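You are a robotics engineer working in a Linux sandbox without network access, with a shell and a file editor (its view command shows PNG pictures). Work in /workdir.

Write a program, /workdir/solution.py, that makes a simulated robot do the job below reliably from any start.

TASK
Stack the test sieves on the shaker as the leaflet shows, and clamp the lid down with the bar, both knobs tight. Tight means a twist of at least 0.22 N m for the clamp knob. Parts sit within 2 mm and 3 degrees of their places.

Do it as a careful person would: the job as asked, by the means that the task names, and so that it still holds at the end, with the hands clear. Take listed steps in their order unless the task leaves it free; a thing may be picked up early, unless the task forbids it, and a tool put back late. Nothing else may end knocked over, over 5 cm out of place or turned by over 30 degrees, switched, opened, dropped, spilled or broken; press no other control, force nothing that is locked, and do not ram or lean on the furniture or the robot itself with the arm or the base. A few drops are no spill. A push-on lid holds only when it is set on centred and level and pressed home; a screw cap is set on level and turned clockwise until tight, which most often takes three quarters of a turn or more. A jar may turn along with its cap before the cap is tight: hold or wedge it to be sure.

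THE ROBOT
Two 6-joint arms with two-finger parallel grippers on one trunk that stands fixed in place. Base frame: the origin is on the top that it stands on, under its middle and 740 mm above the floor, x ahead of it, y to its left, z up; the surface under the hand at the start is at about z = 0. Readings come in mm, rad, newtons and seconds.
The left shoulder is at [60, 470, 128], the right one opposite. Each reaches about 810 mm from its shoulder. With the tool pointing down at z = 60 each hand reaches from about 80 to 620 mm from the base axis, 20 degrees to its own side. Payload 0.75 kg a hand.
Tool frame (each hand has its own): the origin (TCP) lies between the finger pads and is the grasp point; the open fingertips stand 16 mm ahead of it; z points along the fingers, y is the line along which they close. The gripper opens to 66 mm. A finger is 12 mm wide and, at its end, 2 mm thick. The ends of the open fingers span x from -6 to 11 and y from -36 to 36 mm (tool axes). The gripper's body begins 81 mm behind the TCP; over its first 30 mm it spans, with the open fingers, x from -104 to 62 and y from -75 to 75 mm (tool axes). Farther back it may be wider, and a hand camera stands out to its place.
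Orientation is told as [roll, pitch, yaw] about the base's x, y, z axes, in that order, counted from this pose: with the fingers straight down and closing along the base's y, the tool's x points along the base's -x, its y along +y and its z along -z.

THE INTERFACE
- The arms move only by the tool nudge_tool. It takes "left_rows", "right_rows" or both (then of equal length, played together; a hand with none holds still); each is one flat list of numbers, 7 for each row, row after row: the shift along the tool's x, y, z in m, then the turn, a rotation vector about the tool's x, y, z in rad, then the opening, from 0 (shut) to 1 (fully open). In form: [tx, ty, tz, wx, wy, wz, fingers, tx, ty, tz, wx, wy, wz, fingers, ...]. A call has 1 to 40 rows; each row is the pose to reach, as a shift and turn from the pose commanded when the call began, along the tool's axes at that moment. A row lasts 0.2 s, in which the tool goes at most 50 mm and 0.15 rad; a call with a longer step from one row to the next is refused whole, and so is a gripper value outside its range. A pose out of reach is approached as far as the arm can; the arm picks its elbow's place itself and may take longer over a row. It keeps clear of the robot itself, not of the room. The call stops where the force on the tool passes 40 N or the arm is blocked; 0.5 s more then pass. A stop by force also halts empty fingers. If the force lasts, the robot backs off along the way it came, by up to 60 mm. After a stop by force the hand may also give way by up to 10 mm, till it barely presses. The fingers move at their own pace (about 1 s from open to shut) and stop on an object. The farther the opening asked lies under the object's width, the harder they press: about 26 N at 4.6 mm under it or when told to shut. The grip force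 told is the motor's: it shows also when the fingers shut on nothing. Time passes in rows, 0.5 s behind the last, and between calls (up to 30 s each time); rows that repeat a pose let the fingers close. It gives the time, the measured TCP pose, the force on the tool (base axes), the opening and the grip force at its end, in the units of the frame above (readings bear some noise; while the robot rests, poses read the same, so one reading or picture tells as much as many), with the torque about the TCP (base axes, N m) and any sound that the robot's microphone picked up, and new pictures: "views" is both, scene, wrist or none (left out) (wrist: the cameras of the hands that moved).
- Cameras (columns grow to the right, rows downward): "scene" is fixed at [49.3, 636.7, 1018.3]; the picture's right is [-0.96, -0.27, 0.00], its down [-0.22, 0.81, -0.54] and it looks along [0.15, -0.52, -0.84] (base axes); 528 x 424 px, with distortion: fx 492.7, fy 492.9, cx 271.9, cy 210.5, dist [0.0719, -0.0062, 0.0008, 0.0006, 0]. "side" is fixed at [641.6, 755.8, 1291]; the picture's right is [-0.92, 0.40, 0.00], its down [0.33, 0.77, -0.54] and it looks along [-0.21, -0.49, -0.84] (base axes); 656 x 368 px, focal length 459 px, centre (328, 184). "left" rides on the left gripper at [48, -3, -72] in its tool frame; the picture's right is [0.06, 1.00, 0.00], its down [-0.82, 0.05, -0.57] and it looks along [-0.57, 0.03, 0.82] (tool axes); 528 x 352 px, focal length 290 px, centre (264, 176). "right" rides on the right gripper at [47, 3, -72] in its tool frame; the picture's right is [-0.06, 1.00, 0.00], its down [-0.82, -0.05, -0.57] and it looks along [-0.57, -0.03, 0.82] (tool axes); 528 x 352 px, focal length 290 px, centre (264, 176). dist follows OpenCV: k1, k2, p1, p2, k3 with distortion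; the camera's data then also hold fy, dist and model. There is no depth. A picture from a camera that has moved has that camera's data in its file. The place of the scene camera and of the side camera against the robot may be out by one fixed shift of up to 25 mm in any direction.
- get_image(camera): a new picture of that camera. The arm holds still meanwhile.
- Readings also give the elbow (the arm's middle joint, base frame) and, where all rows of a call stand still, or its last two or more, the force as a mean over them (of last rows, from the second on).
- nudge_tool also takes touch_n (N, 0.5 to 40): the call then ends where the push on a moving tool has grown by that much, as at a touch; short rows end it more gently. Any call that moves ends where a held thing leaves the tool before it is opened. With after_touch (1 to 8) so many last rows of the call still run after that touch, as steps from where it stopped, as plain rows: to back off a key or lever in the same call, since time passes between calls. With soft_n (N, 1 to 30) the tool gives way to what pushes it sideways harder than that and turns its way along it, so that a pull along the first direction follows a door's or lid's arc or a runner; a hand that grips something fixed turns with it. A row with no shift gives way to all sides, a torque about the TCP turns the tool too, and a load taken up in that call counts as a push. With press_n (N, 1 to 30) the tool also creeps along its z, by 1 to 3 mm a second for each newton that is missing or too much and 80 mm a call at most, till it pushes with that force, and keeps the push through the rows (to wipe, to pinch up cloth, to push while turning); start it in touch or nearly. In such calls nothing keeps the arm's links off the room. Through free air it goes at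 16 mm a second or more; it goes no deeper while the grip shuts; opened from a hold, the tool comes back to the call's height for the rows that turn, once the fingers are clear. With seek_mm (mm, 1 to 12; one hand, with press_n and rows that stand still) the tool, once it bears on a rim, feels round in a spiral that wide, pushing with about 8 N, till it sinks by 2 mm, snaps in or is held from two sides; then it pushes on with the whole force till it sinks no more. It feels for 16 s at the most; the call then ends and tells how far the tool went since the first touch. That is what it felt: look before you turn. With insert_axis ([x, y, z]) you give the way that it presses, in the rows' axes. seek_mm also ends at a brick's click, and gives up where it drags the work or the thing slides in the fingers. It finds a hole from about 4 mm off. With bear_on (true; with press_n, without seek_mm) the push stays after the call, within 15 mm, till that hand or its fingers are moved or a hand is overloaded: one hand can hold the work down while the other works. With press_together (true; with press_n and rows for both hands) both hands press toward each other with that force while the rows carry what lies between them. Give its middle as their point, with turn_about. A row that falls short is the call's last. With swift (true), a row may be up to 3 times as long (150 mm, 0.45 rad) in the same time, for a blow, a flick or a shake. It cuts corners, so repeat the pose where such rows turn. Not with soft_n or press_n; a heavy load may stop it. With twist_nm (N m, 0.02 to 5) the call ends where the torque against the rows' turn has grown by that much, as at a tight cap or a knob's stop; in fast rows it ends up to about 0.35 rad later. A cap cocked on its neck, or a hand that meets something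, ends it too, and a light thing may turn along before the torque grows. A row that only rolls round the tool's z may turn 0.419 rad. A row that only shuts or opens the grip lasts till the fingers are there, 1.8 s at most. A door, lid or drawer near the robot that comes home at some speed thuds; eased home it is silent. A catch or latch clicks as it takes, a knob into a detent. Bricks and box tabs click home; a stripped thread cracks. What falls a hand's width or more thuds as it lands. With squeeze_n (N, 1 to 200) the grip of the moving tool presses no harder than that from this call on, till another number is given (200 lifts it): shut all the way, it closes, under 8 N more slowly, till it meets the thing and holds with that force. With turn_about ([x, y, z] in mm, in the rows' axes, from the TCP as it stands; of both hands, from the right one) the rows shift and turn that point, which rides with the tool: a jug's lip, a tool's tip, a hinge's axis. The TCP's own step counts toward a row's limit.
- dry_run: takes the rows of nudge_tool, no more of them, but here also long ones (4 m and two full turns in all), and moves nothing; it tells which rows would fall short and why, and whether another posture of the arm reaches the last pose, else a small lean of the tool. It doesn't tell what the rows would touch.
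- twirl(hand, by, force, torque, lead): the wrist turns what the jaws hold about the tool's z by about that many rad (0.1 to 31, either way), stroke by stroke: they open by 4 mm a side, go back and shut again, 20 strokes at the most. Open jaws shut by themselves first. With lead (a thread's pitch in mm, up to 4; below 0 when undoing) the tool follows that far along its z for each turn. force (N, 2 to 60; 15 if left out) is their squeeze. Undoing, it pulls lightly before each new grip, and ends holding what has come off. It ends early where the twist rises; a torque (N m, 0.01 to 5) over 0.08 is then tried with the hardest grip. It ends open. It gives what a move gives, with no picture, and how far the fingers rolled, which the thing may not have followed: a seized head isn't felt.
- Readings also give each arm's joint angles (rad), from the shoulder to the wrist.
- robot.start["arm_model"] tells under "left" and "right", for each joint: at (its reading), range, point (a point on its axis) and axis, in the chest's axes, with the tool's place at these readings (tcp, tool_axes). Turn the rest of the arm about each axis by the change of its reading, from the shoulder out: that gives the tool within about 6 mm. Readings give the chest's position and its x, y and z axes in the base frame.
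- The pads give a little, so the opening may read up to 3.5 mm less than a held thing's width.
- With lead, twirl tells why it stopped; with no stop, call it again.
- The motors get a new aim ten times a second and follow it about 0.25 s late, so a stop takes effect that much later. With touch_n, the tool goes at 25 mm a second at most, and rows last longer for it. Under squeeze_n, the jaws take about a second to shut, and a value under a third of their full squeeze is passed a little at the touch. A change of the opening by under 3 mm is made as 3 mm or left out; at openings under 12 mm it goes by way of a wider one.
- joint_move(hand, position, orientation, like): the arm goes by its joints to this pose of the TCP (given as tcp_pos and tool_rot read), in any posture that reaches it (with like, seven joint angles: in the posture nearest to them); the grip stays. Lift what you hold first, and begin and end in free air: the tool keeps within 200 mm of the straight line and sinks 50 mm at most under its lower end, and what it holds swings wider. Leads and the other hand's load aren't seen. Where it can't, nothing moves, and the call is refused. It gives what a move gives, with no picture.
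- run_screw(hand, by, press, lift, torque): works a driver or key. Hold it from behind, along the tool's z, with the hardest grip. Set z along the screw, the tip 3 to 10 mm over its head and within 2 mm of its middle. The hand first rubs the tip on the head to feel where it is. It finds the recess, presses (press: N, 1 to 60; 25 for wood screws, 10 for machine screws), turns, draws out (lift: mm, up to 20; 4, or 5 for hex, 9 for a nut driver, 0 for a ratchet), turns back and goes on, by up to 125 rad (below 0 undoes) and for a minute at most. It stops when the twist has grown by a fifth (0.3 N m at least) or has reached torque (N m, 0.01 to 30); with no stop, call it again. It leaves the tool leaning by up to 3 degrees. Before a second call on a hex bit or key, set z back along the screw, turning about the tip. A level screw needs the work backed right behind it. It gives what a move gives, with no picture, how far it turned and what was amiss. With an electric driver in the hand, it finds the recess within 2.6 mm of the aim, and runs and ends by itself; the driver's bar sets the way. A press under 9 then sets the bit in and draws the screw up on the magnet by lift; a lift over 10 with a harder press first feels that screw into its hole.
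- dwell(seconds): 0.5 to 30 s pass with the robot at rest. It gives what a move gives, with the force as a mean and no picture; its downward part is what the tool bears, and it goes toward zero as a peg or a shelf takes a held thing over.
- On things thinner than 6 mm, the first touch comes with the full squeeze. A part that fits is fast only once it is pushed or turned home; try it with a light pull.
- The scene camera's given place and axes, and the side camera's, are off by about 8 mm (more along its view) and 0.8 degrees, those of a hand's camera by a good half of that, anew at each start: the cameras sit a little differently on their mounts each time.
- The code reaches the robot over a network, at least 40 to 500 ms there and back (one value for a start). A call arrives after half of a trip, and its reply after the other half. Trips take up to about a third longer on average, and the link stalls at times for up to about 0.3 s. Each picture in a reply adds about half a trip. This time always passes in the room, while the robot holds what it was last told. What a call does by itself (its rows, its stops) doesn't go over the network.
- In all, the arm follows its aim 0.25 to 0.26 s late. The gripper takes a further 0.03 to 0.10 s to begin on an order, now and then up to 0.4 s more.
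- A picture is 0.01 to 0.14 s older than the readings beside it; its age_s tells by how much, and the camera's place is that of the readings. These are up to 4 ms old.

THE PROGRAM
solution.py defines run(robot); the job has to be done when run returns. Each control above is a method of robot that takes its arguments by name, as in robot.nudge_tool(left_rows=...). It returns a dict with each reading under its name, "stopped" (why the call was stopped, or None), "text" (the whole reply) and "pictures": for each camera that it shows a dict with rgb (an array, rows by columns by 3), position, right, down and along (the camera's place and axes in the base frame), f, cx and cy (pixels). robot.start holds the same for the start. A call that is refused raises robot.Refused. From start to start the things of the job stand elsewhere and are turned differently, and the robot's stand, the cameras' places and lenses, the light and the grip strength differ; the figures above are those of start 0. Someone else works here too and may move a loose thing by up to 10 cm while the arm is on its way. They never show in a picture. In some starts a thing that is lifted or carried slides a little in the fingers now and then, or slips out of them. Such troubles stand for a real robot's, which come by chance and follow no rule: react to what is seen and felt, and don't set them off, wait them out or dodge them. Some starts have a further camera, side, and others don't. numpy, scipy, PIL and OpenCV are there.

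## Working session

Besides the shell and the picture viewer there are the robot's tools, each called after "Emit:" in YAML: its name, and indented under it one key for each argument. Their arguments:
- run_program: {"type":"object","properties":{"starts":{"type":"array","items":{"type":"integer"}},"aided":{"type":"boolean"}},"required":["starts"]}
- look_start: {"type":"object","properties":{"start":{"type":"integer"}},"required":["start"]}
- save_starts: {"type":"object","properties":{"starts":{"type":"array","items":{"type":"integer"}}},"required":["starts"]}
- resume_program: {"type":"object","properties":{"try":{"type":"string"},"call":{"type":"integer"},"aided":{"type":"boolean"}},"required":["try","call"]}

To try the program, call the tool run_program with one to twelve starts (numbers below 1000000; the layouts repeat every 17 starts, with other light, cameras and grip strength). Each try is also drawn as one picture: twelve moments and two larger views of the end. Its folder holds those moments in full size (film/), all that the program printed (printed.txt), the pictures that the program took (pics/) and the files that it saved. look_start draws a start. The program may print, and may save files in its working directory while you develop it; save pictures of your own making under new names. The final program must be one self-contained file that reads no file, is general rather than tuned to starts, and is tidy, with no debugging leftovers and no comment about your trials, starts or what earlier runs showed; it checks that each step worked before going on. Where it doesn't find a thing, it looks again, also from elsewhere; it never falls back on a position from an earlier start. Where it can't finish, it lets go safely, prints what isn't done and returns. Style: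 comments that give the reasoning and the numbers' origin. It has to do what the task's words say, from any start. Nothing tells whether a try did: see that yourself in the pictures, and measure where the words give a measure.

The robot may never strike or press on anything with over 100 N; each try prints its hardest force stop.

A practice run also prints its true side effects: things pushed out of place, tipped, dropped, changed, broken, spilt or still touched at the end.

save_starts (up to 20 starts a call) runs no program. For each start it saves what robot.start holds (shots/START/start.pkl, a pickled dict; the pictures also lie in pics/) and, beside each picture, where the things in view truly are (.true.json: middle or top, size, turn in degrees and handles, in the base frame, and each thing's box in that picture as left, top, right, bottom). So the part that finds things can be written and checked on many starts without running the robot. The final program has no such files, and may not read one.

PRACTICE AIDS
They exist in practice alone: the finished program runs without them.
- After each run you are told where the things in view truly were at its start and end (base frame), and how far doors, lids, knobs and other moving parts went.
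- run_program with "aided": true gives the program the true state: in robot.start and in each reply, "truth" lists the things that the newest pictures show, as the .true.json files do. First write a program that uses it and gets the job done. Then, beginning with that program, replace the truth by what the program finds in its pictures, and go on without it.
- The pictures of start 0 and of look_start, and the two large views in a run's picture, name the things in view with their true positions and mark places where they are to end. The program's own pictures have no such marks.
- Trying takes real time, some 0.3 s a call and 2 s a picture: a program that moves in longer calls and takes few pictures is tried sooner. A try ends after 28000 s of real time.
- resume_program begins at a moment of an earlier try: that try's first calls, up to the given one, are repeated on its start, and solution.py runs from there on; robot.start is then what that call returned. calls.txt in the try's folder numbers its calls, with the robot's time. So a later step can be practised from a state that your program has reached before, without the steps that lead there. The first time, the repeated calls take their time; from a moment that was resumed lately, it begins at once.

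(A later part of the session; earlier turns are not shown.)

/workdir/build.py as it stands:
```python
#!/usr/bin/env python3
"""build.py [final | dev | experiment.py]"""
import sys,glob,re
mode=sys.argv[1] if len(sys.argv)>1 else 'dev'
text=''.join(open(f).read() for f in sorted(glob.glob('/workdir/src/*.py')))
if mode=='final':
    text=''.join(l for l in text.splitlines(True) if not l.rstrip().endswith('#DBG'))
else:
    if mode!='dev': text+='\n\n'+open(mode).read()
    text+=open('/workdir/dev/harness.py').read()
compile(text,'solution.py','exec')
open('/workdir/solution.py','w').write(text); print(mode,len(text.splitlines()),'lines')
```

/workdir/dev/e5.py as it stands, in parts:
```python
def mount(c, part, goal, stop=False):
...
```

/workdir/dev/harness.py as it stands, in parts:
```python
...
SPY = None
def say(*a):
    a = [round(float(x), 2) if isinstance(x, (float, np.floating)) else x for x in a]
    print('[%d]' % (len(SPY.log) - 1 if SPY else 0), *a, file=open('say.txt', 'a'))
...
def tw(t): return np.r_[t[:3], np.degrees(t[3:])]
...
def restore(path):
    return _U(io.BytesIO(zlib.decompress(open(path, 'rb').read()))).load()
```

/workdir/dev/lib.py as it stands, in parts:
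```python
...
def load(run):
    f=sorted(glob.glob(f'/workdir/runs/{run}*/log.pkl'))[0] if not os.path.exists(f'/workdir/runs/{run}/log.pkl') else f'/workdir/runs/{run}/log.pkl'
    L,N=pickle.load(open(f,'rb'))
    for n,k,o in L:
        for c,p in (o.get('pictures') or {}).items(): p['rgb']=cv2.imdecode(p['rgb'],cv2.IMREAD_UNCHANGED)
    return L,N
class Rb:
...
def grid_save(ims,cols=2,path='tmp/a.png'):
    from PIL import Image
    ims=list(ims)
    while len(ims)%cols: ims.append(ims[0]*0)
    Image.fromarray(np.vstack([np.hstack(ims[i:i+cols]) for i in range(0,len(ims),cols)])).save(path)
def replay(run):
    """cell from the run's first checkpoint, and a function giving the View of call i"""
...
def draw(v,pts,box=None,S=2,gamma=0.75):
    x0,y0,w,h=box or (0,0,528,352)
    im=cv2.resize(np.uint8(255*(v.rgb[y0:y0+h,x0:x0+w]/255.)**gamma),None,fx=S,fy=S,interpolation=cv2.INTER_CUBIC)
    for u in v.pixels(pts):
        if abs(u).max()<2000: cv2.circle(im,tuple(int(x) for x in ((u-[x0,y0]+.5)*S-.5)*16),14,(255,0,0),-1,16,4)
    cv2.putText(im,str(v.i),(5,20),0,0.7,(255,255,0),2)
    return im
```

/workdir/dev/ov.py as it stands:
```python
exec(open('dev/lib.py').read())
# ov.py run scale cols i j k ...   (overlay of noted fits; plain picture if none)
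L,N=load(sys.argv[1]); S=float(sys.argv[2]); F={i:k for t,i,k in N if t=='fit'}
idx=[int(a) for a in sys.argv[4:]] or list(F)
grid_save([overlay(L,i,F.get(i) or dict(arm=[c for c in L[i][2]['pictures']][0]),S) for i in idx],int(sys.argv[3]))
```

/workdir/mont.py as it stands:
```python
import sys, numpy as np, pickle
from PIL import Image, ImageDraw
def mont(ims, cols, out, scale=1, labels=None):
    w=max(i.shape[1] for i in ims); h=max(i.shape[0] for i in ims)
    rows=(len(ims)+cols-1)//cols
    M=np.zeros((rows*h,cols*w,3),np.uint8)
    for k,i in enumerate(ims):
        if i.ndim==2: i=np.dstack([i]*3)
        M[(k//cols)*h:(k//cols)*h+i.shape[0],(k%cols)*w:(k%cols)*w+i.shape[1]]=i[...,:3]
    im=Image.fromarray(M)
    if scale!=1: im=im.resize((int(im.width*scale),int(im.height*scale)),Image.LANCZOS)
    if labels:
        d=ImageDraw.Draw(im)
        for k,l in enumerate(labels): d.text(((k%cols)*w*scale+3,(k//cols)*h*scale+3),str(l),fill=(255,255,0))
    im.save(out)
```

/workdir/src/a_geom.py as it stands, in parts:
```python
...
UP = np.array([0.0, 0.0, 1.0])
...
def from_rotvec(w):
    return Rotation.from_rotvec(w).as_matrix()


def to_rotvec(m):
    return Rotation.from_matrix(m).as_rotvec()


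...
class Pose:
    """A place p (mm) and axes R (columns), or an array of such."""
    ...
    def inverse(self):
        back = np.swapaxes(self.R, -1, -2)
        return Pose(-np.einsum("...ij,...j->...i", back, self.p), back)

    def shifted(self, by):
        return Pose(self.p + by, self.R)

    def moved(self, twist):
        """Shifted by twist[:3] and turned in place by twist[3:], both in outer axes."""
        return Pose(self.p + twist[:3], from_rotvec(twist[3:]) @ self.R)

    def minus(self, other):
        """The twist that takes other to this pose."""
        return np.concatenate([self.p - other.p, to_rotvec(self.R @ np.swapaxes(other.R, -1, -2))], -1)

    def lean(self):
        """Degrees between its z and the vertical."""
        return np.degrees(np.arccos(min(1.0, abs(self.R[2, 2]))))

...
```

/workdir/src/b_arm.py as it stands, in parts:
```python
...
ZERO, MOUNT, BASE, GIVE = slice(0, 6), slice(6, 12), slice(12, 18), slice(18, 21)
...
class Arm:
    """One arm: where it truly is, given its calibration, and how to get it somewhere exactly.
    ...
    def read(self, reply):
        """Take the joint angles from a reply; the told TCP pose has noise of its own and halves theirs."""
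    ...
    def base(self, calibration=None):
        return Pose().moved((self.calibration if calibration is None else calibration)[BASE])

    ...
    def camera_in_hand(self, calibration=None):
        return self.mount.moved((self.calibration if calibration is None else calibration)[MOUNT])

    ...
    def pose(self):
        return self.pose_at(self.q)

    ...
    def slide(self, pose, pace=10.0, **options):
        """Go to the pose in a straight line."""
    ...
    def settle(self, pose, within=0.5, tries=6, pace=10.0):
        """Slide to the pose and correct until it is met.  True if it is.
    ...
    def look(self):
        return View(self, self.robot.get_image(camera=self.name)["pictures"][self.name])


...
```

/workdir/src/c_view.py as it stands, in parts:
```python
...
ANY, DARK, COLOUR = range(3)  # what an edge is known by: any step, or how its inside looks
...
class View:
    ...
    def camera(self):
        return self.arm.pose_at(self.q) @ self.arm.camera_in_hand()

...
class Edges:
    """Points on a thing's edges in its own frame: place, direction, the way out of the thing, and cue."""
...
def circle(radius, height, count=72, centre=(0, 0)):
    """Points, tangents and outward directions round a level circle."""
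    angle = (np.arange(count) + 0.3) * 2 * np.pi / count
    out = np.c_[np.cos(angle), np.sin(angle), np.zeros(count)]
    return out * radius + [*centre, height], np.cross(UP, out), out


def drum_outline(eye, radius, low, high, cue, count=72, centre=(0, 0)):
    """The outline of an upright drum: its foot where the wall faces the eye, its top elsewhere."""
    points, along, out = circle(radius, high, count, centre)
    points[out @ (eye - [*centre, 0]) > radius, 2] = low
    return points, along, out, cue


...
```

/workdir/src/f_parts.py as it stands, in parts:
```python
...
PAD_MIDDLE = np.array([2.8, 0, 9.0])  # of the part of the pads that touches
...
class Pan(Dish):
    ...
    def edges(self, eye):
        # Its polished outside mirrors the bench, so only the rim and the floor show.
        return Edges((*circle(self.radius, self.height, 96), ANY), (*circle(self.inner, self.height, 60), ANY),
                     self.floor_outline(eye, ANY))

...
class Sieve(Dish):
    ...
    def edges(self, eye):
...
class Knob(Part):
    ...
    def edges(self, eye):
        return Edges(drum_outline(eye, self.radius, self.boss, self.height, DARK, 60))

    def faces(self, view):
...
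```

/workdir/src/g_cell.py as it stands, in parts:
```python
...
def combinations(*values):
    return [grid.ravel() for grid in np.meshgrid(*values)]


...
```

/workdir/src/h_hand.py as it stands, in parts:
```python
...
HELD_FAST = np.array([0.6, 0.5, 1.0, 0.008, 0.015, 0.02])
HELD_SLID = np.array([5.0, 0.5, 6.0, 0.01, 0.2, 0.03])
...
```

View /workdir/tmp/b.png

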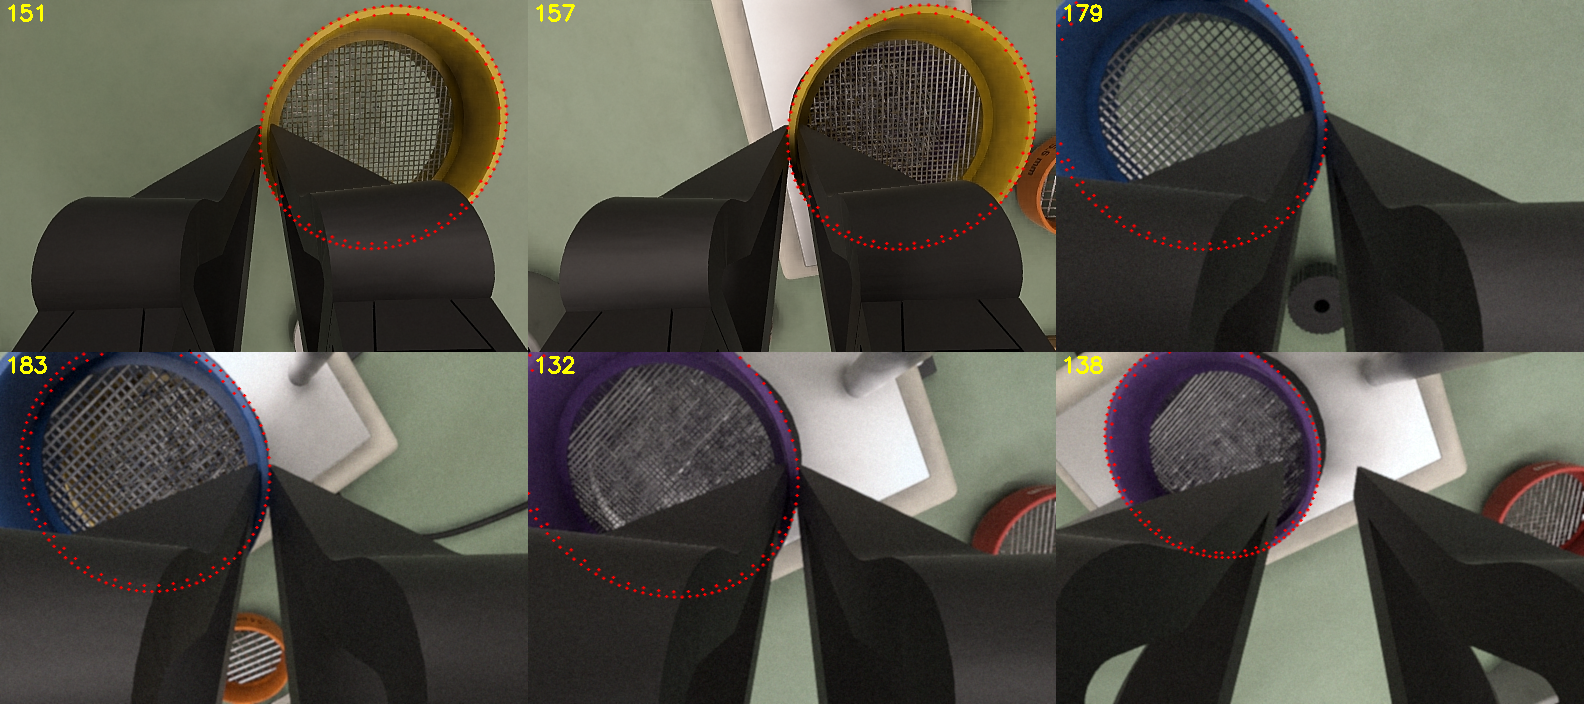

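View /workdir/tmp/a.png

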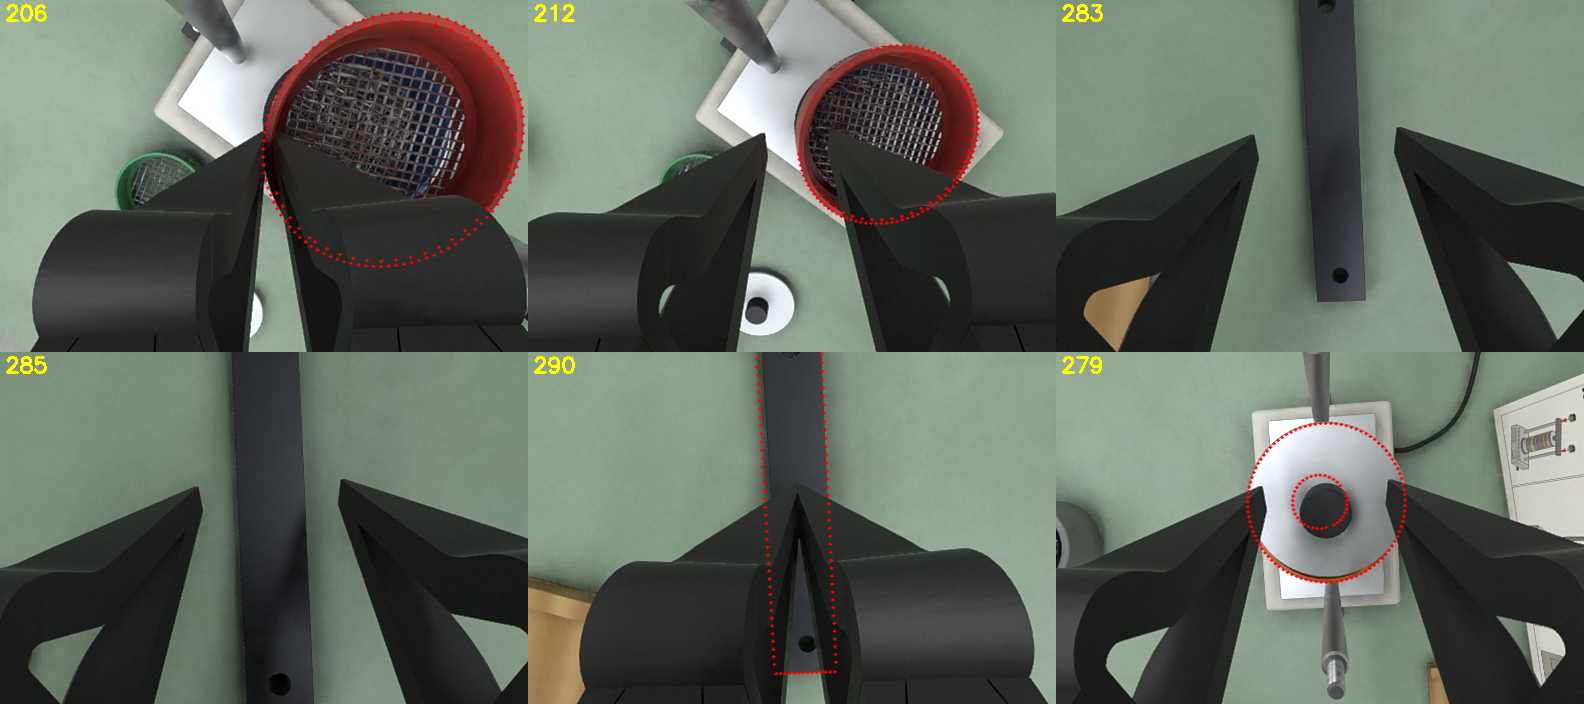

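```bash
cd /workdir && cat > tmp/q1.py <<'EOF'
exec(open('dev/lib.py').read())
for s in range(17):
    try: st=pickle.load(open(f'shots/{s}/start.pkl','rb'))
    except Exception as e: continue
    print(s,[(c,round(p['f']),p['rgb'].shape[:2]) for c,p in st['pictures'].items() if c in('left','right')],end=' ')
    T={}
    for f in glob.glob(f'shots/{s}/pics/*.true.json'):
        j=json.load(open(f)); j=j if isinstance(j,list) else j.get('things',j)
        for t in j: T[t['name']]=t
    b=[t for n,t in T.items() if 'bar' in n]
    print([(t['name'],t.get('centre',t.get('middle')),t['size'],t.get('tilt')) for t in b])
L,N=load('015_start2')
for i in (283,285,290): print([t for t in L[i][2]['truth'] if 'bar' in t['name']])
print([t for t in L[206][2]['truth'] if 'shaker' in t['name']])
EOF
python tmp/q1.py | cut -c1-330
```

```text
0 [('right', 290, (352, 528)), ('left', 290, (352, 528))] [('clamp bar', [428.0, -215.0, 20.0], [190.0, 30.0, 12.0], 0), ('bar rest', [428.0, -215.0, 7.0], [112.0, 50.0, 14.0], 0)]
1 [('right', 290, (352, 528)), ('left', 290, (352, 528))] [('clamp bar', [511.0, -361.0, 6.0], [190.0, 30.0, 12.0], 0), ('bar rest', [463.0, -280.0, 7.0], [112.0, 50.0, 14.0], 0)]
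2 [('right', 290, (352, 528)), ('left', 290, (352, 528))] [('clamp bar', [344.0, -368.0, 6.0], [190.0, 30.0, 12.0], 0), ('bar rest', [463.0, -230.0, 7.0], [112.0, 50.0, 14.0], 0)]
3 [('right', 290, (352, 528)), ('left', 290, (352, 528))] [('clamp bar', [473.0, -171.0, 20.0], [190.0, 30.0, 12.0], 0), ('bar rest', [473.0, -171.0, 7.0], [112.0, 50.0, 14.0], 0)]
4 [('right', 290, (352, 528)), ('left', 290, (352, 528))] [('clamp bar', [563.0, -397.0, 8.0], [190.0, 30.0, 12.0], 2), ('bar rest', [476.0, -389.0, 7.0], [112.0, 50.0, 14.0], 0)]
5 [('right', 290, (352, 528)), ('left', 290, (352, 528))] [('clamp bar', [483.0, -35.0, 6.0], [190.0, 30.0, 12.0], 0), ('bar rest', [463.0, -230.0, 7.0], [112.0, 50.0, 14.0], 0)]
6 [('right', 290, (352, 528)), ('left', 290, (352, 528))] [('clamp bar', [519.0, -221.0, 9.0], [190.0, 30.0, 12.0], 2), ('bar rest', [478.0, -172.0, 7.0], [112.0, 50.0, 14.0], 0)]
7 [('right', 290, (352, 528)), ('left', 290, (352, 528))] [('clamp bar', [575.0, -222.0, 6.0], [190.0, 30.0, 12.0], 0), ('bar rest', [463.0, -130.0, 7.0], [112.0, 50.0, 14.0], 0)]
8 [('right', 290, (352, 528)), ('left', 290, (352, 528))] [('clamp bar', [408.0, -216.0, 15.0], [190.0, 30.0, 12.0], 5), ('bar rest', [417.0, -330.0, 7.0], [112.0, 50.0, 14.0], 0)]
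9 [('right', 290, (352, 528)), ('left', 290, (352, 528))] [('clamp bar', [442.0, -286.0, 14.0], [190.0, 30.0, 12.0], 5), ('bar rest', [452.0, -168.0, 7.0], [112.0, 50.0, 14.0], 0)]
10 [('right', 290, (352, 528)), ('left', 290, (352, 528))] [('clamp bar', [392.0, -167.0, 15.0], [190.0, 30.0, 12.0], 6), ('bar rest', [465.0, -117.0, 7.0], [112.0, 50.0, 14.0], 0)]
11 [('right', 290, (352, 528)), ('left', 290, (352, 528))] [('clamp bar', [320.0, -337.0, 6.0], [190.0, 30.0, 12.0], 0)]
12 [('right', 290, (352, 528)), ('left', 290, (352, 528))] [('clamp bar', [483.0, -245.0, 20.0], [190.0, 30.0, 12.0], 0), ('bar rest', [483.0, -245.0, 7.0], [112.0, 50.0, 14.0], 0)]
13 [('right', 290, (352, 528)), ('left', 290, (352, 528))] [('clamp bar', [396.0, -304.0, 6.0], [190.0, 30.0, 12.0], 0), ('bar rest', [463.0, -130.0, 7.0], [112.0, 50.0, 14.0], 0)]
14 [('right', 290, (352, 528)), ('left', 290, (352, 528))] [('clamp bar', [511.0, -353.0, 6.0], [190.0, 30.0, 12.0], 0), ('bar rest', [463.0, -230.0, 7.0], [112.0, 50.0, 14.0], 0)]
15 [('right', 290, (352, 528)), ('left', 290, (352, 528))] [('clamp bar', [397.0, -192.0, 6.0], [190.0, 30.0, 12.0], 0), ('bar rest', [463.0, -280.0, 7.0], [112.0, 50.0, 14.0], 0)]
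16 [('right', 290, (352, 528)), ('left', 290, (352, 528))] [('clamp bar', [485.0, -211.0, 16.0], [190.0, 30.0, 12.0], 6)]
[{'name': 'clamp bar', 'centre': [344.0, -368.0, 6.0], 'size': [190.0, 30.0, 12.0], 'yaw': -72.0, 'tilt': 0, 'foot_top_z': [0.0, 12.0]}, {'name': 'bar rest', 'centre': [463.0, -230.0, 7.0], 'size': [112.0, 50.0, 14.0], 'yaw': -90.0, 'tilt': 0, 'foot_top_z': [0.0, 14.0]}]
[{'name': 'clamp bar', 'centre': [344.0, -368.0, 6.0], 'size': [190.0, 30.0, 12.0], 'yaw': -72.0, 'tilt': 0, 'foot_top_z': [0.0, 12.0]}, {'name': 'bar rest', 'centre': [463.0, -230.0, 7.0], 'size': [112.0, 50.0, 14.0], 'yaw': -90.0, 'tilt': 0, 'foot_top_z': [0.0, 14.0]}]
[{'name': 'clamp bar', 'centre': [344.0, -368.0, 6.0], 'size': [190.0, 30.0, 12.0], 'yaw': -72.0, 'tilt': 0, 'foot_top_z': [0.0, 12.0]}, {'name': 'bar rest', 'centre': [463.0, -230.0, 7.0], 'size': [112.0, 50.0, 14.0], 'yaw': -90.0, 'tilt': 0, 'foot_top_z': [0.0, 14.0]}]
[]
```

```bash
cd /workdir && cat > tmp/q1.py <<'EOF'
exec(open('dev/lib.py').read())
for s in range(17):
    st=pickle.load(open(f'shots/{s}/start.pkl','rb'))
    print(s,[(n,Arm(Rb(st),n).mount.p.round(),Arm(Rb(st),n).mount.R[:,2].round(2)) for n in('left','right')])
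for r in ('015_start0','015_start2','015_start6','015_start9'):
    c,L,N,view=replay(r)
    for a in c.arms: print(r,a.name,a.camera_in_hand().p,a.camera_in_hand().R[:,2],np.degrees(a.calibration[ZERO]))
print(sorted({t['name'] for n,k,o in L for t in o.get('truth') or []}))
EOF
python tmp/q1.py | sed 's/array//g; s/  */ /g'| cut -c1-330
```

```text
0 [('left', ([ 47., -3., -72.]), ([-0.57, 0.03, 0.82])), ('right', ([ 47., 3., -71.]), ([-0.57, -0.03, 0.82]))]
1 [('left', ([ 47., -3., -72.]), ([-0.57, 0.03, 0.82])), ('right', ([ 46., 3., -70.]), ([-0.58, -0.03, 0.82]))]
2 [('left', ([ 48., -3., -72.]), ([-0.57, 0.03, 0.82])), ('right', ([ 48., 2., -70.]), ([-0.57, -0.03, 0.82]))]
3 [('left', ([ 47., -3., -72.]), ([-0.57, 0.03, 0.82])), ('right', ([ 46., 3., -71.]), ([-0.57, -0.03, 0.82]))]
4 [('left', ([ 48., -3., -72.]), ([-0.57, 0.04, 0.82])), ('right', ([ 49., 3., -70.]), ([-0.57, -0.03, 0.82]))]
5 [('left', ([ 46., -3., -70.]), ([-0.57, 0.03, 0.82])), ('right', ([ 49., 3., -70.]), ([-0.57, -0.03, 0.82]))]
6 [('left', ([ 48., -3., -72.]), ([-0.57, 0.04, 0.82])), ('right', ([ 47., 2., -71.]), ([-0.57, -0.03, 0.82]))]
7 [('left', ([ 47., -2., -72.]), ([-0.58, 0.03, 0.82])), ('right', ([ 46., 3., -71.]), ([-0.57, -0.03, 0.82]))]
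8 [('left', ([ 48., -3., -72.]), ([-0.57, 0.04, 0.82])), ('right', ([ 48., 4., -71.]), ([-0.57, -0.03, 0.82]))]
9 [('left', ([ 47., -3., -72.]), ([-0.57, 0.04, 0.82])), ('right', ([ 47., 3., -71.]), ([-0.57, -0.03, 0.82]))]
10 [('left', ([ 48., -2., -72.]), ([-0.57, 0.03, 0.82])), ('right', ([ 48., 4., -70.]), ([-0.58, -0.04, 0.82]))]
11 [('left', ([ 47., -3., -72.]), ([-0.57, 0.03, 0.82])), ('right', ([ 47., 2., -71.]), ([-0.58, -0.03, 0.82]))]
12 [('left', ([ 47., -3., -72.]), ([-0.57, 0.03, 0.82])), ('right', ([ 48., 2., -71.]), ([-0.57, -0.03, 0.82]))]
13 [('left', ([ 47., -3., -72.]), ([-0.57, 0.03, 0.82])), ('right', ([ 48., 2., -70.]), ([-0.57, -0.03, 0.82]))]
14 [('left', ([ 48., -3., -72.]), ([-0.58, 0.03, 0.82])), ('right', ([ 48., 4., -70.]), ([-0.58, -0.03, 0.82]))]
15 [('left', ([ 48., -3., -72.]), ([-0.58, 0.03, 0.82])), ('right', ([ 48., 2., -70.]), ([-0.58, -0.03, 0.82]))]
16 [('left', ([ 47., -3., -72.]), ([-0.57, 0.04, 0.82])), ('right', ([ 47., 2., -71.]), ([-0.57, -0.03, 0.82]))]
015_start0 left [ 50.47 -4.26 -77.12] [-0.57 0.03 0.82] [ 0. 0.55 -0.59 -4.76 0.36 -0.23]
015_start0 right [ 47.01 2.87 -71.35] [-0.57 -0.04 0.82] [ 0. 0.5 -0.29 1.97 1.42 -0.23]
015_start2 left [ 51.54 -2.27 -72.52] [-0.57 0.04 0.82] [ 0. 0.48 -0.45 0.65 0.05 -0.49]
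015_start2 right [ 53.18 1.71 -76.91] [-0.57 -0.03 0.82] [-0. -0.21 -0.16 0.54 -1.19 2.01]
015_start6 left [ 42.7 -2.46 -66.04] [-0.57 0.04 0.82] [0. 0.12 0.28 2.54 1.52 2.59]
015_start6 right [ 52.99 3.22 -80.3 ] [-0.57 -0.04 0.82] [-0. 0.03 0. -0.02 0.07 0.63]
015_start9 left [ 48.68 -5.47 -69.22] [-0.57 0.03 0.82] [ 0. -0.37 0.12 4.43 0.18 -2.84]
015_start9 right [ 47.05 -1. -70.1 ] [-0.57 -0.04 0.82] [ 0. 0.57 -0.18 -2.26 -0.69 -2.08]
['bar rest', 'clamp bar', 'clamp knob', 'leaflet', 'sealed pellet jar', 'sieve lid', 'sieve pan', 'test sieve']
```

```bash
cd /workdir && cat > dev/e6.py <<'EOF'
def kt(v=None):
    o = SPY.log[-1][2]
    return [(t['centre'], t['yaw'], t['tilt']) for t in o.get('truth') or [] if t['name'] == 'clamp knob' and t['centre'][2] > 100]
def run(robot):
    c, arm, at = restore('/workdir/runs/015_start0/ckpt_311.z')
    say('hold', arm.hold.p, arm.hold.lean(), 'q', arm.q, 'w', arm.width)
    hand = at @ arm.hold.inverse()
    arm.settle(hand.shifted(12 * UP), within=0.5)
    say('over', tw(arm.pose.minus(hand))); arm.look(); say(kt())
    for z in (9, 7, 5, 3):
        arm.slide(hand.shifted(z * UP), pace=2, learn=False)
        say('down', z, tw(arm.pose.minus(hand)), arm.reply[arm.name + '_force']); arm.look(); say(kt())
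    for k in range(5):
        r = robot.twirl(hand=arm.name, by=6.28, force=15, torque=0.35, lead=1.25)
        arm.read(r); say('twirl', r['text'][:100], '...', {k: v for k, v in r.items() if k not in ('text', 'pictures', 'truth') and not k.startswith(('left_', 'right_', 'chest'))})
        say('   ', tw(arm.pose.minus(hand)), arm.q, arm.width, arm.reply[arm.name + '_force'], arm.reply[arm.name + '_ft_torque']); arm.look(); say(kt())
    print(r['text'])
EOF
./build.py dev/e6.py
```

```text
dev/e6.py 1677 lines
```

Emit:
resume_program:
  try: "015_start0"
  call: 311
  aided: true

```text
start 0: the program ran to its end; ended at 844 s after 22 calls; force stops 0; side effects: sv knob1 on the floor; picture: runs/016_start0/film.png
truly, at the start (base frame, mm): sieve pan middle [235.0, -206.0, 14.0], turned 29.0 degrees; test sieve middle [119.0, 222.0, 14.0], turned -82.0 degrees; test sieve middle [91.0, -292.0, 14.0], turned -44.0 degrees; test sieve middle [502.0, 436.0, 14.0], turned 64.0 degrees; test sieve middle [120.0, -78.0, 14.0], turned 91.0 degrees; test sieve middle [331.0, 388.0, 14.0], turned 166.0 degrees; test sieve middle [486.0, -55.0, 14.0], turned -175.0 degrees; sieve lid middle [444.0, -384.0, 13.0], turned -140.0 degrees; clamp bar middle [428.0, -215.0, 20.0], turned -105.0 degrees; clamp knob middle [460.0, 38.0, 10.0], turned 22.0 degrees; clamp knob middle [288.0, 201.0, 10.0], turned -38.0 degrees; bar rest middle [428.0, -215.0, 7.0], turned -105.0 degrees
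truly, at the end (base frame, mm): sieve pan middle [328.0, 21.0, 56.0], turned -161.0 degrees; test sieve middle [328.0, 20.0, 76.0], turned 107.0 degrees; test sieve middle [328.0, 20.0, 96.0], turned 116.0 degrees; test sieve middle [329.0, 21.0, 116.0], turned 133.0 degrees; test sieve middle [329.0, 20.0, 136.0], turned 60.0 degrees; test sieve middle [328.0, 21.0, 156.0], turned -114.0 degrees; test sieve middle [328.0, 21.0, 176.0], turned 158.0 degrees; sieve lid middle [328.0, 21.0, 195.0], turned 180.0 degrees; clamp bar middle [329.0, 19.0, 214.0], turned 90.0 degrees; clamp knob middle [460.0, 38.0, 10.0], turned 22.0 degrees; clamp knob middle [-528.0, -553.0, -722.0], turned 68.0 degrees; leaflet middle [662.0, 28.0, 133.0], turned -93.0 degrees; bar rest middle [428.0, -215.0, 7.0], turned -105.0 degrees
time_s: 843.6
left_tcp_pos: [321.7, 106.3, 253.7]
left_tool_rot: [0.03, -0.304, -1.831]
left_force: [-0.2, 0.7, -0.9]
left_mean force: [-0.61, 0.53, -0.89]
left_ft_torque: [-0.11, -0.06, -0.01]
left_width: 0.0
left_grasp_force: 1.6
left_joint angles: [0.843, 0.169, 0.0, 1.3, 0.236, 1.478, -0.983]
left_elbow: [133.1, 387.9, 414.1]
right_tcp_pos: [297.6, -471.9, 328.3]
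right_tool_rot: [0.017, 0.019, -1.501]
right_force: [0.2, 0.3, -0.8]
right_mean force: [-0.11, 0.22, -0.08]
right_ft_torque: [0.0, 0.0, -0.07]
right_width: 50.6
right_grasp_force: 0.1
right_joint angles: [-0.026, -0.356, 0.0, 1.595, 0.023, 1.888, 1.482]
right_elbow: [11.1, -468.9, 430.2]
chest position: [0.1, 0.0, 127.9]
chest axes: [[1.0, 0.0, 0.0], [0.0, 1.0, 0.0], [0.0, 0.0, 1.0]]
fingers rolled: 0.0
strokes: 0
stopped: the jaws are shut, and hold nothing
```

```bash
cd /workdir && sed 's/  */ /g' runs/016_start0/say.txt | cut -c1-330; tail -12 runs/015_start0/say.txt | sed 's/  */ /g'| cut -c1-200; python dev/ov.py 016_start0 0.9 3 $(python - <<'EOF'
exec(open('dev/lib.py').read())
L,N=load('016_start0'); print(*[i for i,(n,k,o) in enumerate(L) if n=='get_image'][:6])
EOF
)
```

```text
[0] hold [-3.33 0.63 28.79] 13.48 q [ 0.91 0.37 0.94 0.09 1.83 -0.64] w 34.9
[3] over [-0.49 -0.02 11.76 0.05 0.07 0.08]
[4] [([327.0, 107.0, 246.0], 152.0, 13)]
[5] down 9 [-0.22 0. 8.6 0.08 0.08 0.03] [9.9, -10.1, 7.7]
[6] [([327.0, 107.0, 243.0], 152.0, 13)]
[7] down 7 [-0.15 0.03 6.33 0.1 0.08 -0.01] [9.0, -10.4, 6.8]
[8] [([327.0, 107.0, 241.0], 152.0, 13)]
[9] down 5 [-0.08 0.13 4.83 0.06 0.04 -0.04] [8.3, -9.9, 6.7]
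[10] [([327.0, 107.0, 239.0], 152.0, 13)]
[11] down 3 [-0.15 0.23 3.49 0.04 -0.03 -0.05] [7.7, -8.5, 6.6]
[12] [([327.0, 107.0, 238.0], 152.0, 13)]
[13] !! twirl the grip shut on nothing []
[13] twirl time_s: 833.5
left_tcp_pos: [321.6, 106.1, 253.6]
left_tool_rot: [0.031, -0.306, -1.831]
left_force: ... {'stopped': 'the grip shut on nothing', 'time_s': 833.5, 'heard': 'thud, thud, thud', 'fingers rolled': 1.92, 'strokes': 2}
[13] [ -3.49 -5.2 1.05 -0.05 -4.27 -15.27] [ 0.84 0.17 1.3 0.24 1.48 -0.98] 0.0 [-1.7, 1.8, -2.0] [-0.24, -0.12, 0.05]
[14] []
[15] !! twirl the jaws are shut, and hold nothing []
[15] twirl time_s: 836.0
left_tcp_pos: [321.6, 106.1, 253.6]
left_tool_rot: [0.031, -0.306, -1.831]
left_force: ... {'stopped': 'the jaws are shut, and hold nothing', 'time_s': 836.0, 'fingers rolled': 0.0, 'strokes': 0}
[15] [ -3.52 -5.14 1.09 -0.04 -4.26 -15.27] [ 0.84 0.17 1.3 0.24 1.48 -0.98] 0.0 [-1.4, 1.0, -0.3] [-0.2, -0.09, 0.1]
[16] []
[17] !! twirl the jaws are shut, and hold nothing []
[17] twirl time_s: 838.5
left_tcp_pos: [321.7, 106.2, 253.7]
left_tool_rot: [0.031, -0.304, -1.831]
left_force: ... {'stopped': 'the jaws are shut, and hold nothing', 'time_s': 838.5, 'fingers rolled': 0.0, 'strokes': 0}
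[17] [ -3.45 -4.99 1.07 0.01 -4.27 -15.27] [ 0.84 0.17 1.3 0.24 1.48 -0.98] 0.0 [0.3, 1.4, -2.6] [-0.17, -0.06, 0.06]
[18] []
[19] !! twirl the jaws are shut, and hold nothing []
[19] twirl time_s: 841.1
left_tcp_pos: [321.7, 106.2, 253.7]
left_tool_rot: [0.03, -0.304, -1.831]
left_force: ... {'stopped': 'the jaws are shut, and hold nothing', 'time_s': 841.1, 'fingers rolled': 0.0, 'strokes': 0}
[19] [ -3.5 -4.98 1.01 0.01 -4.25 -15.28] [ 0.84 0.17 1.3 0.24 1.48 -0.98] 0.0 [-0.4, 1.0, -0.5] [-0.15, -0.04, 0.02]
[20] []
[21] !! twirl the jaws are shut, and hold nothing []
[21] twirl time_s: 843.6
left_tcp_pos: [321.7, 106.3, 253.7]
left_tool_rot: [0.03, -0.304, -1.831]
left_force: ... {'stopped': 'the jaws are shut, and hold nothing', 'time_s': 843.6, 'fingers rolled': 0.0, 'strokes': 0}
[21] [ -3.49 -4.93 1.02 0.01 -4.25 -15.27] [ 0.84 0.17 1.3 0.24 1.48 -0.98] 0.0 [-0.2, 0.7, -0.9] [-0.11, -0.06, -0.01]
[22] []
[22] cpu 0.2 time None
[303] knob [-39.81 181.97 -1.52] lean 0.0 share 1.0 iv 1.0 ag 1.0 br 1.0 
[303] pick knob [ 0.06 -0.08 0.56 -0.02 -0.01 0. ] [-39.81 181.97 -1.52]
[304] at [ 0.56 0.28 1.11 0.04 0.02 -0.04]
[305] width 34.9 26.2
[307] fast 35.4 slid 35.96 [-0.44 0.24 -0.38 -0.03 1.68 -0.13]
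[307] hold knob w 34.9 change [-0.35 0.25 -0.16 -0.03 0.08 -0.05] share 0.98 iv 0.73 ag 1.0
[307] bring 10.19 [ 0.91 0.34 1.04 0.09 1.75 -0.64]
[307] route 18 [[-39, 183, 67], [139, 149, 82], [33, 98, 270], [0, 78, 264]]
[311] fast 15.47 slid 21.95 [-6.89 0.36 4.2 -0. 13.36 -0.45]
[311] hold knob w 34.9 change [-6.89 0.36 4.2 -0. 13.36 -0.45] share 0.57 iv 0.82 ag 0.96
[311] checkpoint knob over 311
[311] cpu 23.37 time None
```

View /workdir/tmp/a.png

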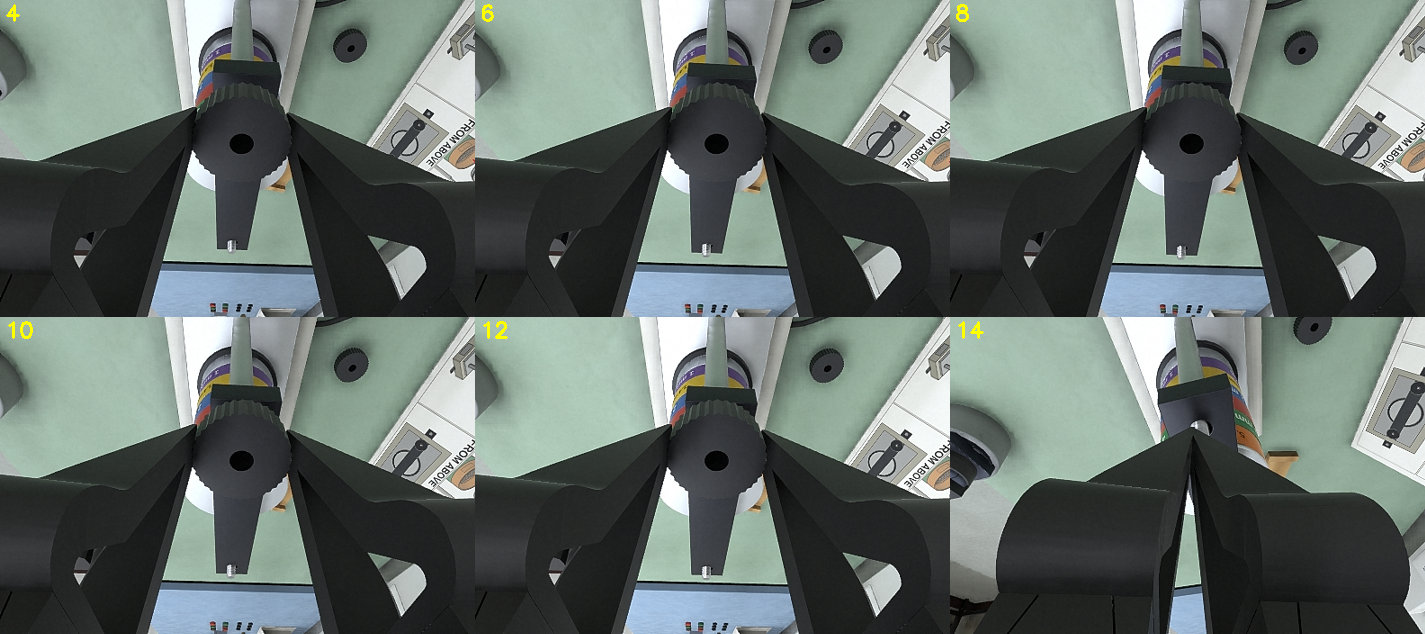

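```bash
cd /workdir && python - <<'EOF'
import re
p='src/f_parts.py'; s=open(p).read()
s=s.replace('''        return Edges(drum_outline(eye, self.radius, self.boss, self.height, DARK, 60))
''','''        # From close by its bore shows, which still places it where its outline is lost against the black bar.
        return Edges(drum_outline(eye, self.radius, self.boss, self.height, DARK, 60),
                     (*circle(self.bore, self.height, 36 * int(np.linalg.norm(eye) < 170)), DARK))
''')
open(p,'w').write(s)
p='src/c_view.py'; s=open(p).read()
s=s.replace("angle = (np.arange(count) + 0.3) * 2 * np.pi / count","angle = np.linspace(0, 2 * np.pi, count, endpoint=False) + 0.02")
open(p,'w').write(s)
EOF
cat > tmp/q2.py <<'EOF'
exec(open('dev/lib.py').read())
c,L,N,view=replay('015_start0'); F={i:k for t,i,k in N if t=='fit'}
ims=[]
for i in (307,311):
    v=view(i); a=v.arm; part=Knob('knob'); guess=Pose(*F[i]['guess'])
    lever = np.eye(6); lever[:3, 3:] = np.cross(guess.p - a.pose(PAD_MIDDLE[None])[0], np.eye(3)); lever = lever @ np.kron(np.eye(2), a.pose.R)
    fit = part.fit(v, guess, lever @ np.diag(HELD_FAST ** 2) @ lever.T, 2.5)
    slid = max((part.fit(v, guess, lever @ np.diag(HELD_SLID ** 2) @ lever.T, 5, guess.moved(lever @ [x, 0, z, 0, swing, 0])) for x, z, swing in zip(*combinations((-4, 0, 4), (0, 6), (-0.15, 0, 0.15)))), key=lambda fit: fit.score)
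    for f in (fit,slid):
        print(i,f.score,f.share,tw(np.linalg.solve(lever,f.pose.minus(guess))),(a.pose.inverse()@f.pose).p, f.pose(np.array([[0,0,10.]]))[0]-a.base().p*[1,1,0])
    ims.append(draw(v,fit.pose(part.edges(fit.pose.inverse()(v.camera.p[None])[0]).points),(180,60,180,180),3))
    print([t for t in v.truth if t['name']=='clamp knob'], repr((a.pose.inverse()@fit.pose).p), repr(to_rotvec((a.pose.inverse()@fit.pose).R).round(5).tolist()))
grid_save(ims)
EOF
python tmp/q2.py | cut -c1-400
```

```text
307 59.78730111395789 0.9625 [-0.25  0.25 -0.23 -0.04 -0.31 -0.05] [ 0.07  0.25 23.87] [301.97 205.19  53.6 ]
307 60.31138286785354 0.9875 [-0.28  0.25 -0.14 -0.06 -0.75 -0.12] [-0.08  0.27 23.95] [301.98 205.26  53.52]
[{'name': 'clamp knob', 'centre': [460.0, 38.0, 10.0], 'size': [36.0, 36.0, 20.0], 'yaw': 22.0, 'tilt': 0, 'foot_top_z': [0.0, 20.0]}, {'name': 'clamp knob', 'centre': [289.0, 201.0, 55.0], 'size': [36.0, 36.0, 20.0], 'yaw': -38.0, 'tilt': 0, 'foot_top_z': [45.0, 65.0]}] array([ 0.07,  0.25, 23.87]) [-2.01513, 2.40558, -0.00485]
311 43.7082432446593 0.725 [ 0.44 -0.01 -0.4  -0.01 -0.18 -0.  ] [ 0.47  0.24 23.55] [340.8   99.29 247.09]
311 45.60191107082325 0.7125 [ 1.03 -0.06 -1.27  0.01  0.38  0.03] [ 1.2   0.19 22.71] [340.75  99.92 247.93]
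[{'name': 'clamp knob', 'centre': [460.0, 38.0, 10.0], 'size': [36.0, 36.0, 20.0], 'yaw': 22.0, 'tilt': 0, 'foot_top_z': [0.0, 20.0]}, {'name': 'clamp knob', 'centre': [327.0, 98.0, 248.0], 'size': [36.0, 36.0, 20.0], 'yaw': 152.0, 'tilt': 0, 'foot_top_z': [238.0, 258.0]}] array([ 0.47,  0.24, 23.55]) [-2.01678, 2.40775, -0.00119]
```

View /workdir/tmp/a.png

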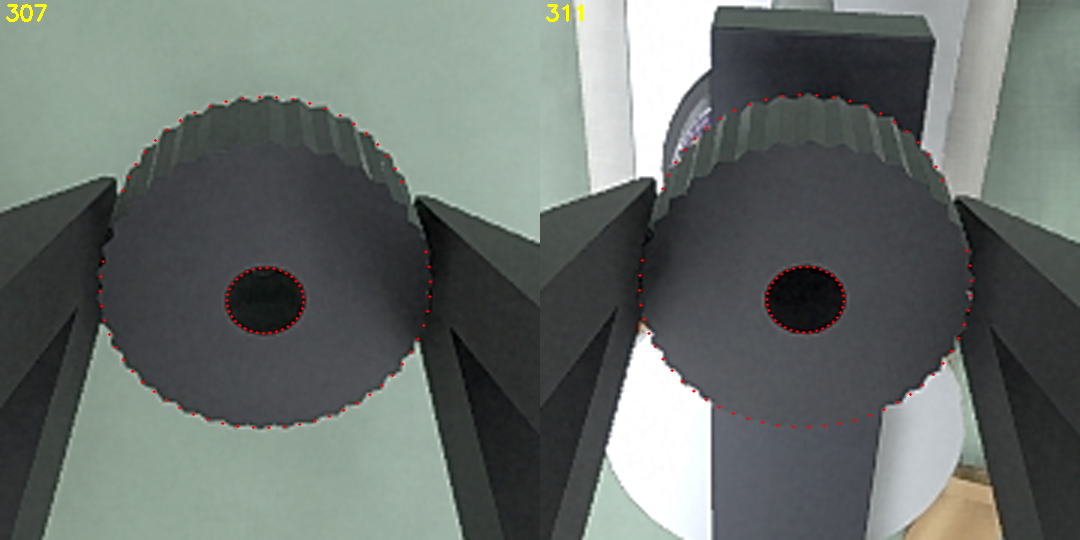

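```bash
cd /workdir && cat > dev/e6.py <<'EOF'
def kt(v=None):
    o = SPY.log[-1][2]
    return [(t['centre'], t['yaw'], t['tilt']) for t in o.get('truth') or [] if t['name'] == 'clamp knob' and t['centre'][2] > 100]
def run(robot):
    c, arm, at = restore('/workdir/runs/015_start0/ckpt_311.z')
    arm.hold = Pose([0.07, 0.25, 23.87], from_rotvec([-2.01513, 2.40558, -0.00485]))
    hand = at @ arm.hold.inverse()
    arm.settle(hand.shifted(12 * UP), within=0.5)
    say('over', tw(arm.pose.minus(hand))); arm.look(); say(kt())
    for z in (8, 5, 2):
        arm.slide(hand.shifted(z * UP), pace=2, learn=False)
        say('down', z, tw(arm.pose.minus(hand)), arm.reply[arm.name + '_force']); arm.look(); say(kt())
    for k in range(5):
        r = robot.twirl(hand=arm.name, by=6.28, force=15, torque=0.35, lead=1.25)
        arm.read(r); say('twirl', {k: v for k, v in r.items() if k not in ('text', 'pictures', 'truth') and not k.startswith(('left_', 'right_', 'chest'))})
        say('   ', tw(arm.pose.minus(hand)), arm.q, arm.width, arm.reply[arm.name + '_force'], arm.reply[arm.name + '_ft_torque']); arm.look(); say(kt())
        if 'nothing' in str(r['stopped']): break
EOF
./build.py dev/e6.py
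```

```text
dev/e6.py 1679 lines
```

Emit:
resume_program:
  try: "015_start0"
  call: 311
  aided: true

```text
start 0: the program ran to its end; ended at 853 s after 13 calls; force stops 0; side effects: none; picture: runs/017_start0/film.png
truly, at the start (base frame, mm): sieve pan middle [235.0, -206.0, 14.0], turned 29.0 degrees; test sieve middle [119.0, 222.0, 14.0], turned -82.0 degrees; test sieve middle [91.0, -292.0, 14.0], turned -44.0 degrees; test sieve middle [502.0, 436.0, 14.0], turned 64.0 degrees; test sieve middle [120.0, -78.0, 14.0], turned 91.0 degrees; test sieve middle [331.0, 388.0, 14.0], turned 166.0 degrees; test sieve middle [486.0, -55.0, 14.0], turned -175.0 degrees; sieve lid middle [444.0, -384.0, 13.0], turned -140.0 degrees; clamp bar middle [428.0, -215.0, 20.0], turned -105.0 degrees; clamp knob middle [460.0, 38.0, 10.0], turned 22.0 degrees; clamp knob middle [288.0, 201.0, 10.0], turned -38.0 degrees; bar rest middle [428.0, -215.0, 7.0], turned -105.0 degrees
truly, at the end (base frame, mm): sieve pan middle [328.0, 21.0, 56.0], turned -161.0 degrees; test sieve middle [328.0, 20.0, 76.0], turned 107.0 degrees; test sieve middle [328.0, 20.0, 96.0], turned 116.0 degrees; test sieve middle [329.0, 21.0, 116.0], turned 133.0 degrees; test sieve middle [329.0, 20.0, 136.0], turned 60.0 degrees; test sieve middle [328.0, 21.0, 156.0], turned -114.0 degrees; test sieve middle [328.0, 21.0, 176.0], turned 158.0 degrees; sieve lid middle [328.0, 21.0, 195.0], turned 180.0 degrees; clamp bar middle [329.0, 21.0, 214.0], turned 90.0 degrees; clamp knob middle [460.0, 38.0, 10.0], turned 22.0 degrees; clamp knob middle [328.0, 98.0, 237.0], turned -103.0 degrees; leaflet middle [662.0, 28.0, 133.0], turned -93.0 degrees;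 bar rest middle [428.0, -215.0, 7.0], turned -105.0 degrees
```

```bash
cd /workdir && sed 's/  */ /g' runs/017_start0/say.txt | cut -c1-330
```

```text
[2] over [-0.24 -0.22 11.45 0.09 0.03 0.15]
[3] [([327.0, 100.0, 243.0], 152.0, 0)]
[4] down 8 [-1.07 0.8 9.52 -0.08 -0.06 -0.31] [-8.4, 9.8, -10.3]
[5] [([326.0, 101.0, 241.0], 152.0, 0)]
[6] down 5 [-0.84 0.68 7.94 -0.15 -0.16 -0.04] [-2.9, 1.3, -2.2]
[7] [([327.0, 100.0, 239.0], 152.0, 0)]
[8] down 2 [-0.89 0.79 7.97 -0.47 -0.39 -0.06] [5.3, -6.0, 8.1]
[9] [([327.0, 100.0, 239.0], 152.0, 1)]
[10] !! twirl the force on the tool changed by as much as was asked; the commanded pose is now the measured one []
[10] twirl {'stopped': 'the force on the tool changed by as much as was asked; the commanded pose is now the measured one', 'time_s': 848.0, 'fingers rolled': 4.643, 'strokes': 6}
[10] [ -1.8 2.36 59.46 -1.09 -0.87 -109.74] [ 0.9 0.41 0.73 0.11 1.98 -2.55] 65.9 [-9.0, 11.2, -12.5] [-0.23, -0.3, 0.07]
[11] [([328.0, 98.0, 237.0], -103.0, 0)]
[12] !! twirl the jaws are shut, and hold nothing []
[12] twirl {'stopped': 'the jaws are shut, and hold nothing', 'time_s': 853.0, 'fingers rolled': 0.0, 'strokes': 0}
[12] [ -1.43 2.53 59.89 -1.1 -0.94 -109.71] [ 0.9 0.41 0.73 0.11 1.98 -2.55] 0.0 [-1.0, 0.8, -1.0] [0.19, 0.0, 0.04]
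[13] [([328.0, 98.0, 237.0], -103.0, 0)]
[13] cpu 0.11 time None
```

```bash
cd /workdir && python - <<'EOF'
exec(open('dev/lib.py').read())
L,N=load('017_start0')
print([l for l in L[10][2]['text'].splitlines() if not l.startswith(('right','chest'))])
for i in (3,9,11): print([(t['name'],t['centre'],t['foot_top_z'],t.get('handles')) for t in L[i][2]['truth'] if t['name'] in('clamp bar','clamp knob')])
EOF
ls runs/017_start0 runs/017_start0/film; cat runs/017_start0/printed.txt; tail -15 runs/017_start0/calls.txt | cut -c1-200; python dev/ov.py 017_start0 0.9 3 3 9 11
```

```text
['time_s: 848.0', 'left_tcp_pos: [324.6, 104.9, 307.2]', 'left_tool_rot: [0.096, -0.032, 2.789]', 'left_force: [-9.0, 11.2, -12.5]', 'left_ft_torque: [-0.23, -0.3, 0.07]', 'left_width: 65.9', 'left_grasp_force: 0.0', 'left_joint angles: [0.901, 0.407, 0.0, 0.731, 0.106, 1.979, -2.55]', 'left_elbow: [167.9, 333.9, 380.0]', 'stopped: the force on the tool changed by as much as was asked; the commanded pose is now the measured one', 'fingers rolled: 4.643', 'strokes: 6']
[('clamp bar', [329.0, 21.0, 214.0], [208.0, 220.0], None), ('clamp knob', [460.0, 38.0, 10.0], [0.0, 20.0], None), ('clamp knob', [327.0, 100.0, 243.0], [233.0, 253.0], None)]
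[('clamp bar', [329.0, 21.0, 214.0], [208.0, 220.0], None), ('clamp knob', [460.0, 38.0, 10.0], [0.0, 20.0], None), ('clamp knob', [327.0, 100.0, 239.0], [229.0, 249.0], None)]
[('clamp bar', [329.0, 21.0, 214.0], [208.0, 220.0], None), ('clamp knob', [460.0, 38.0, 10.0], [0.0, 20.0], None), ('clamp knob', [328.0, 98.0, 237.0], [227.0, 247.0], None)]
runs/017_start0:
calls.txt
film
film.png
log.pkl
pics
printed.txt
say.txt
solution.py

runs/017_start0/film:
00_768s.png
01_768s.png
02_768s.png
03_848s.png
04_848s.png
05_848s.png
06_848s.png
07_848s.png
08_848s.png
09_853s.png
10_853s.png
11_853s.png
310 768.0 s nudge_tool
311 768.2 s get_image
312 770.4 s nudge_tool
313 772.3 s nudge_tool
314 772.5 s get_image
315 774.7 s nudge_tool
316 774.9 s get_image
317 777.3 s nudge_tool
318 777.5 s get_image
319 780.1 s nudge_tool
320 780.3 s get_image
321 848.0 s twirl
322 848.2 s get_image
323 853.0 s twirl
324 853.2 s get_image
```

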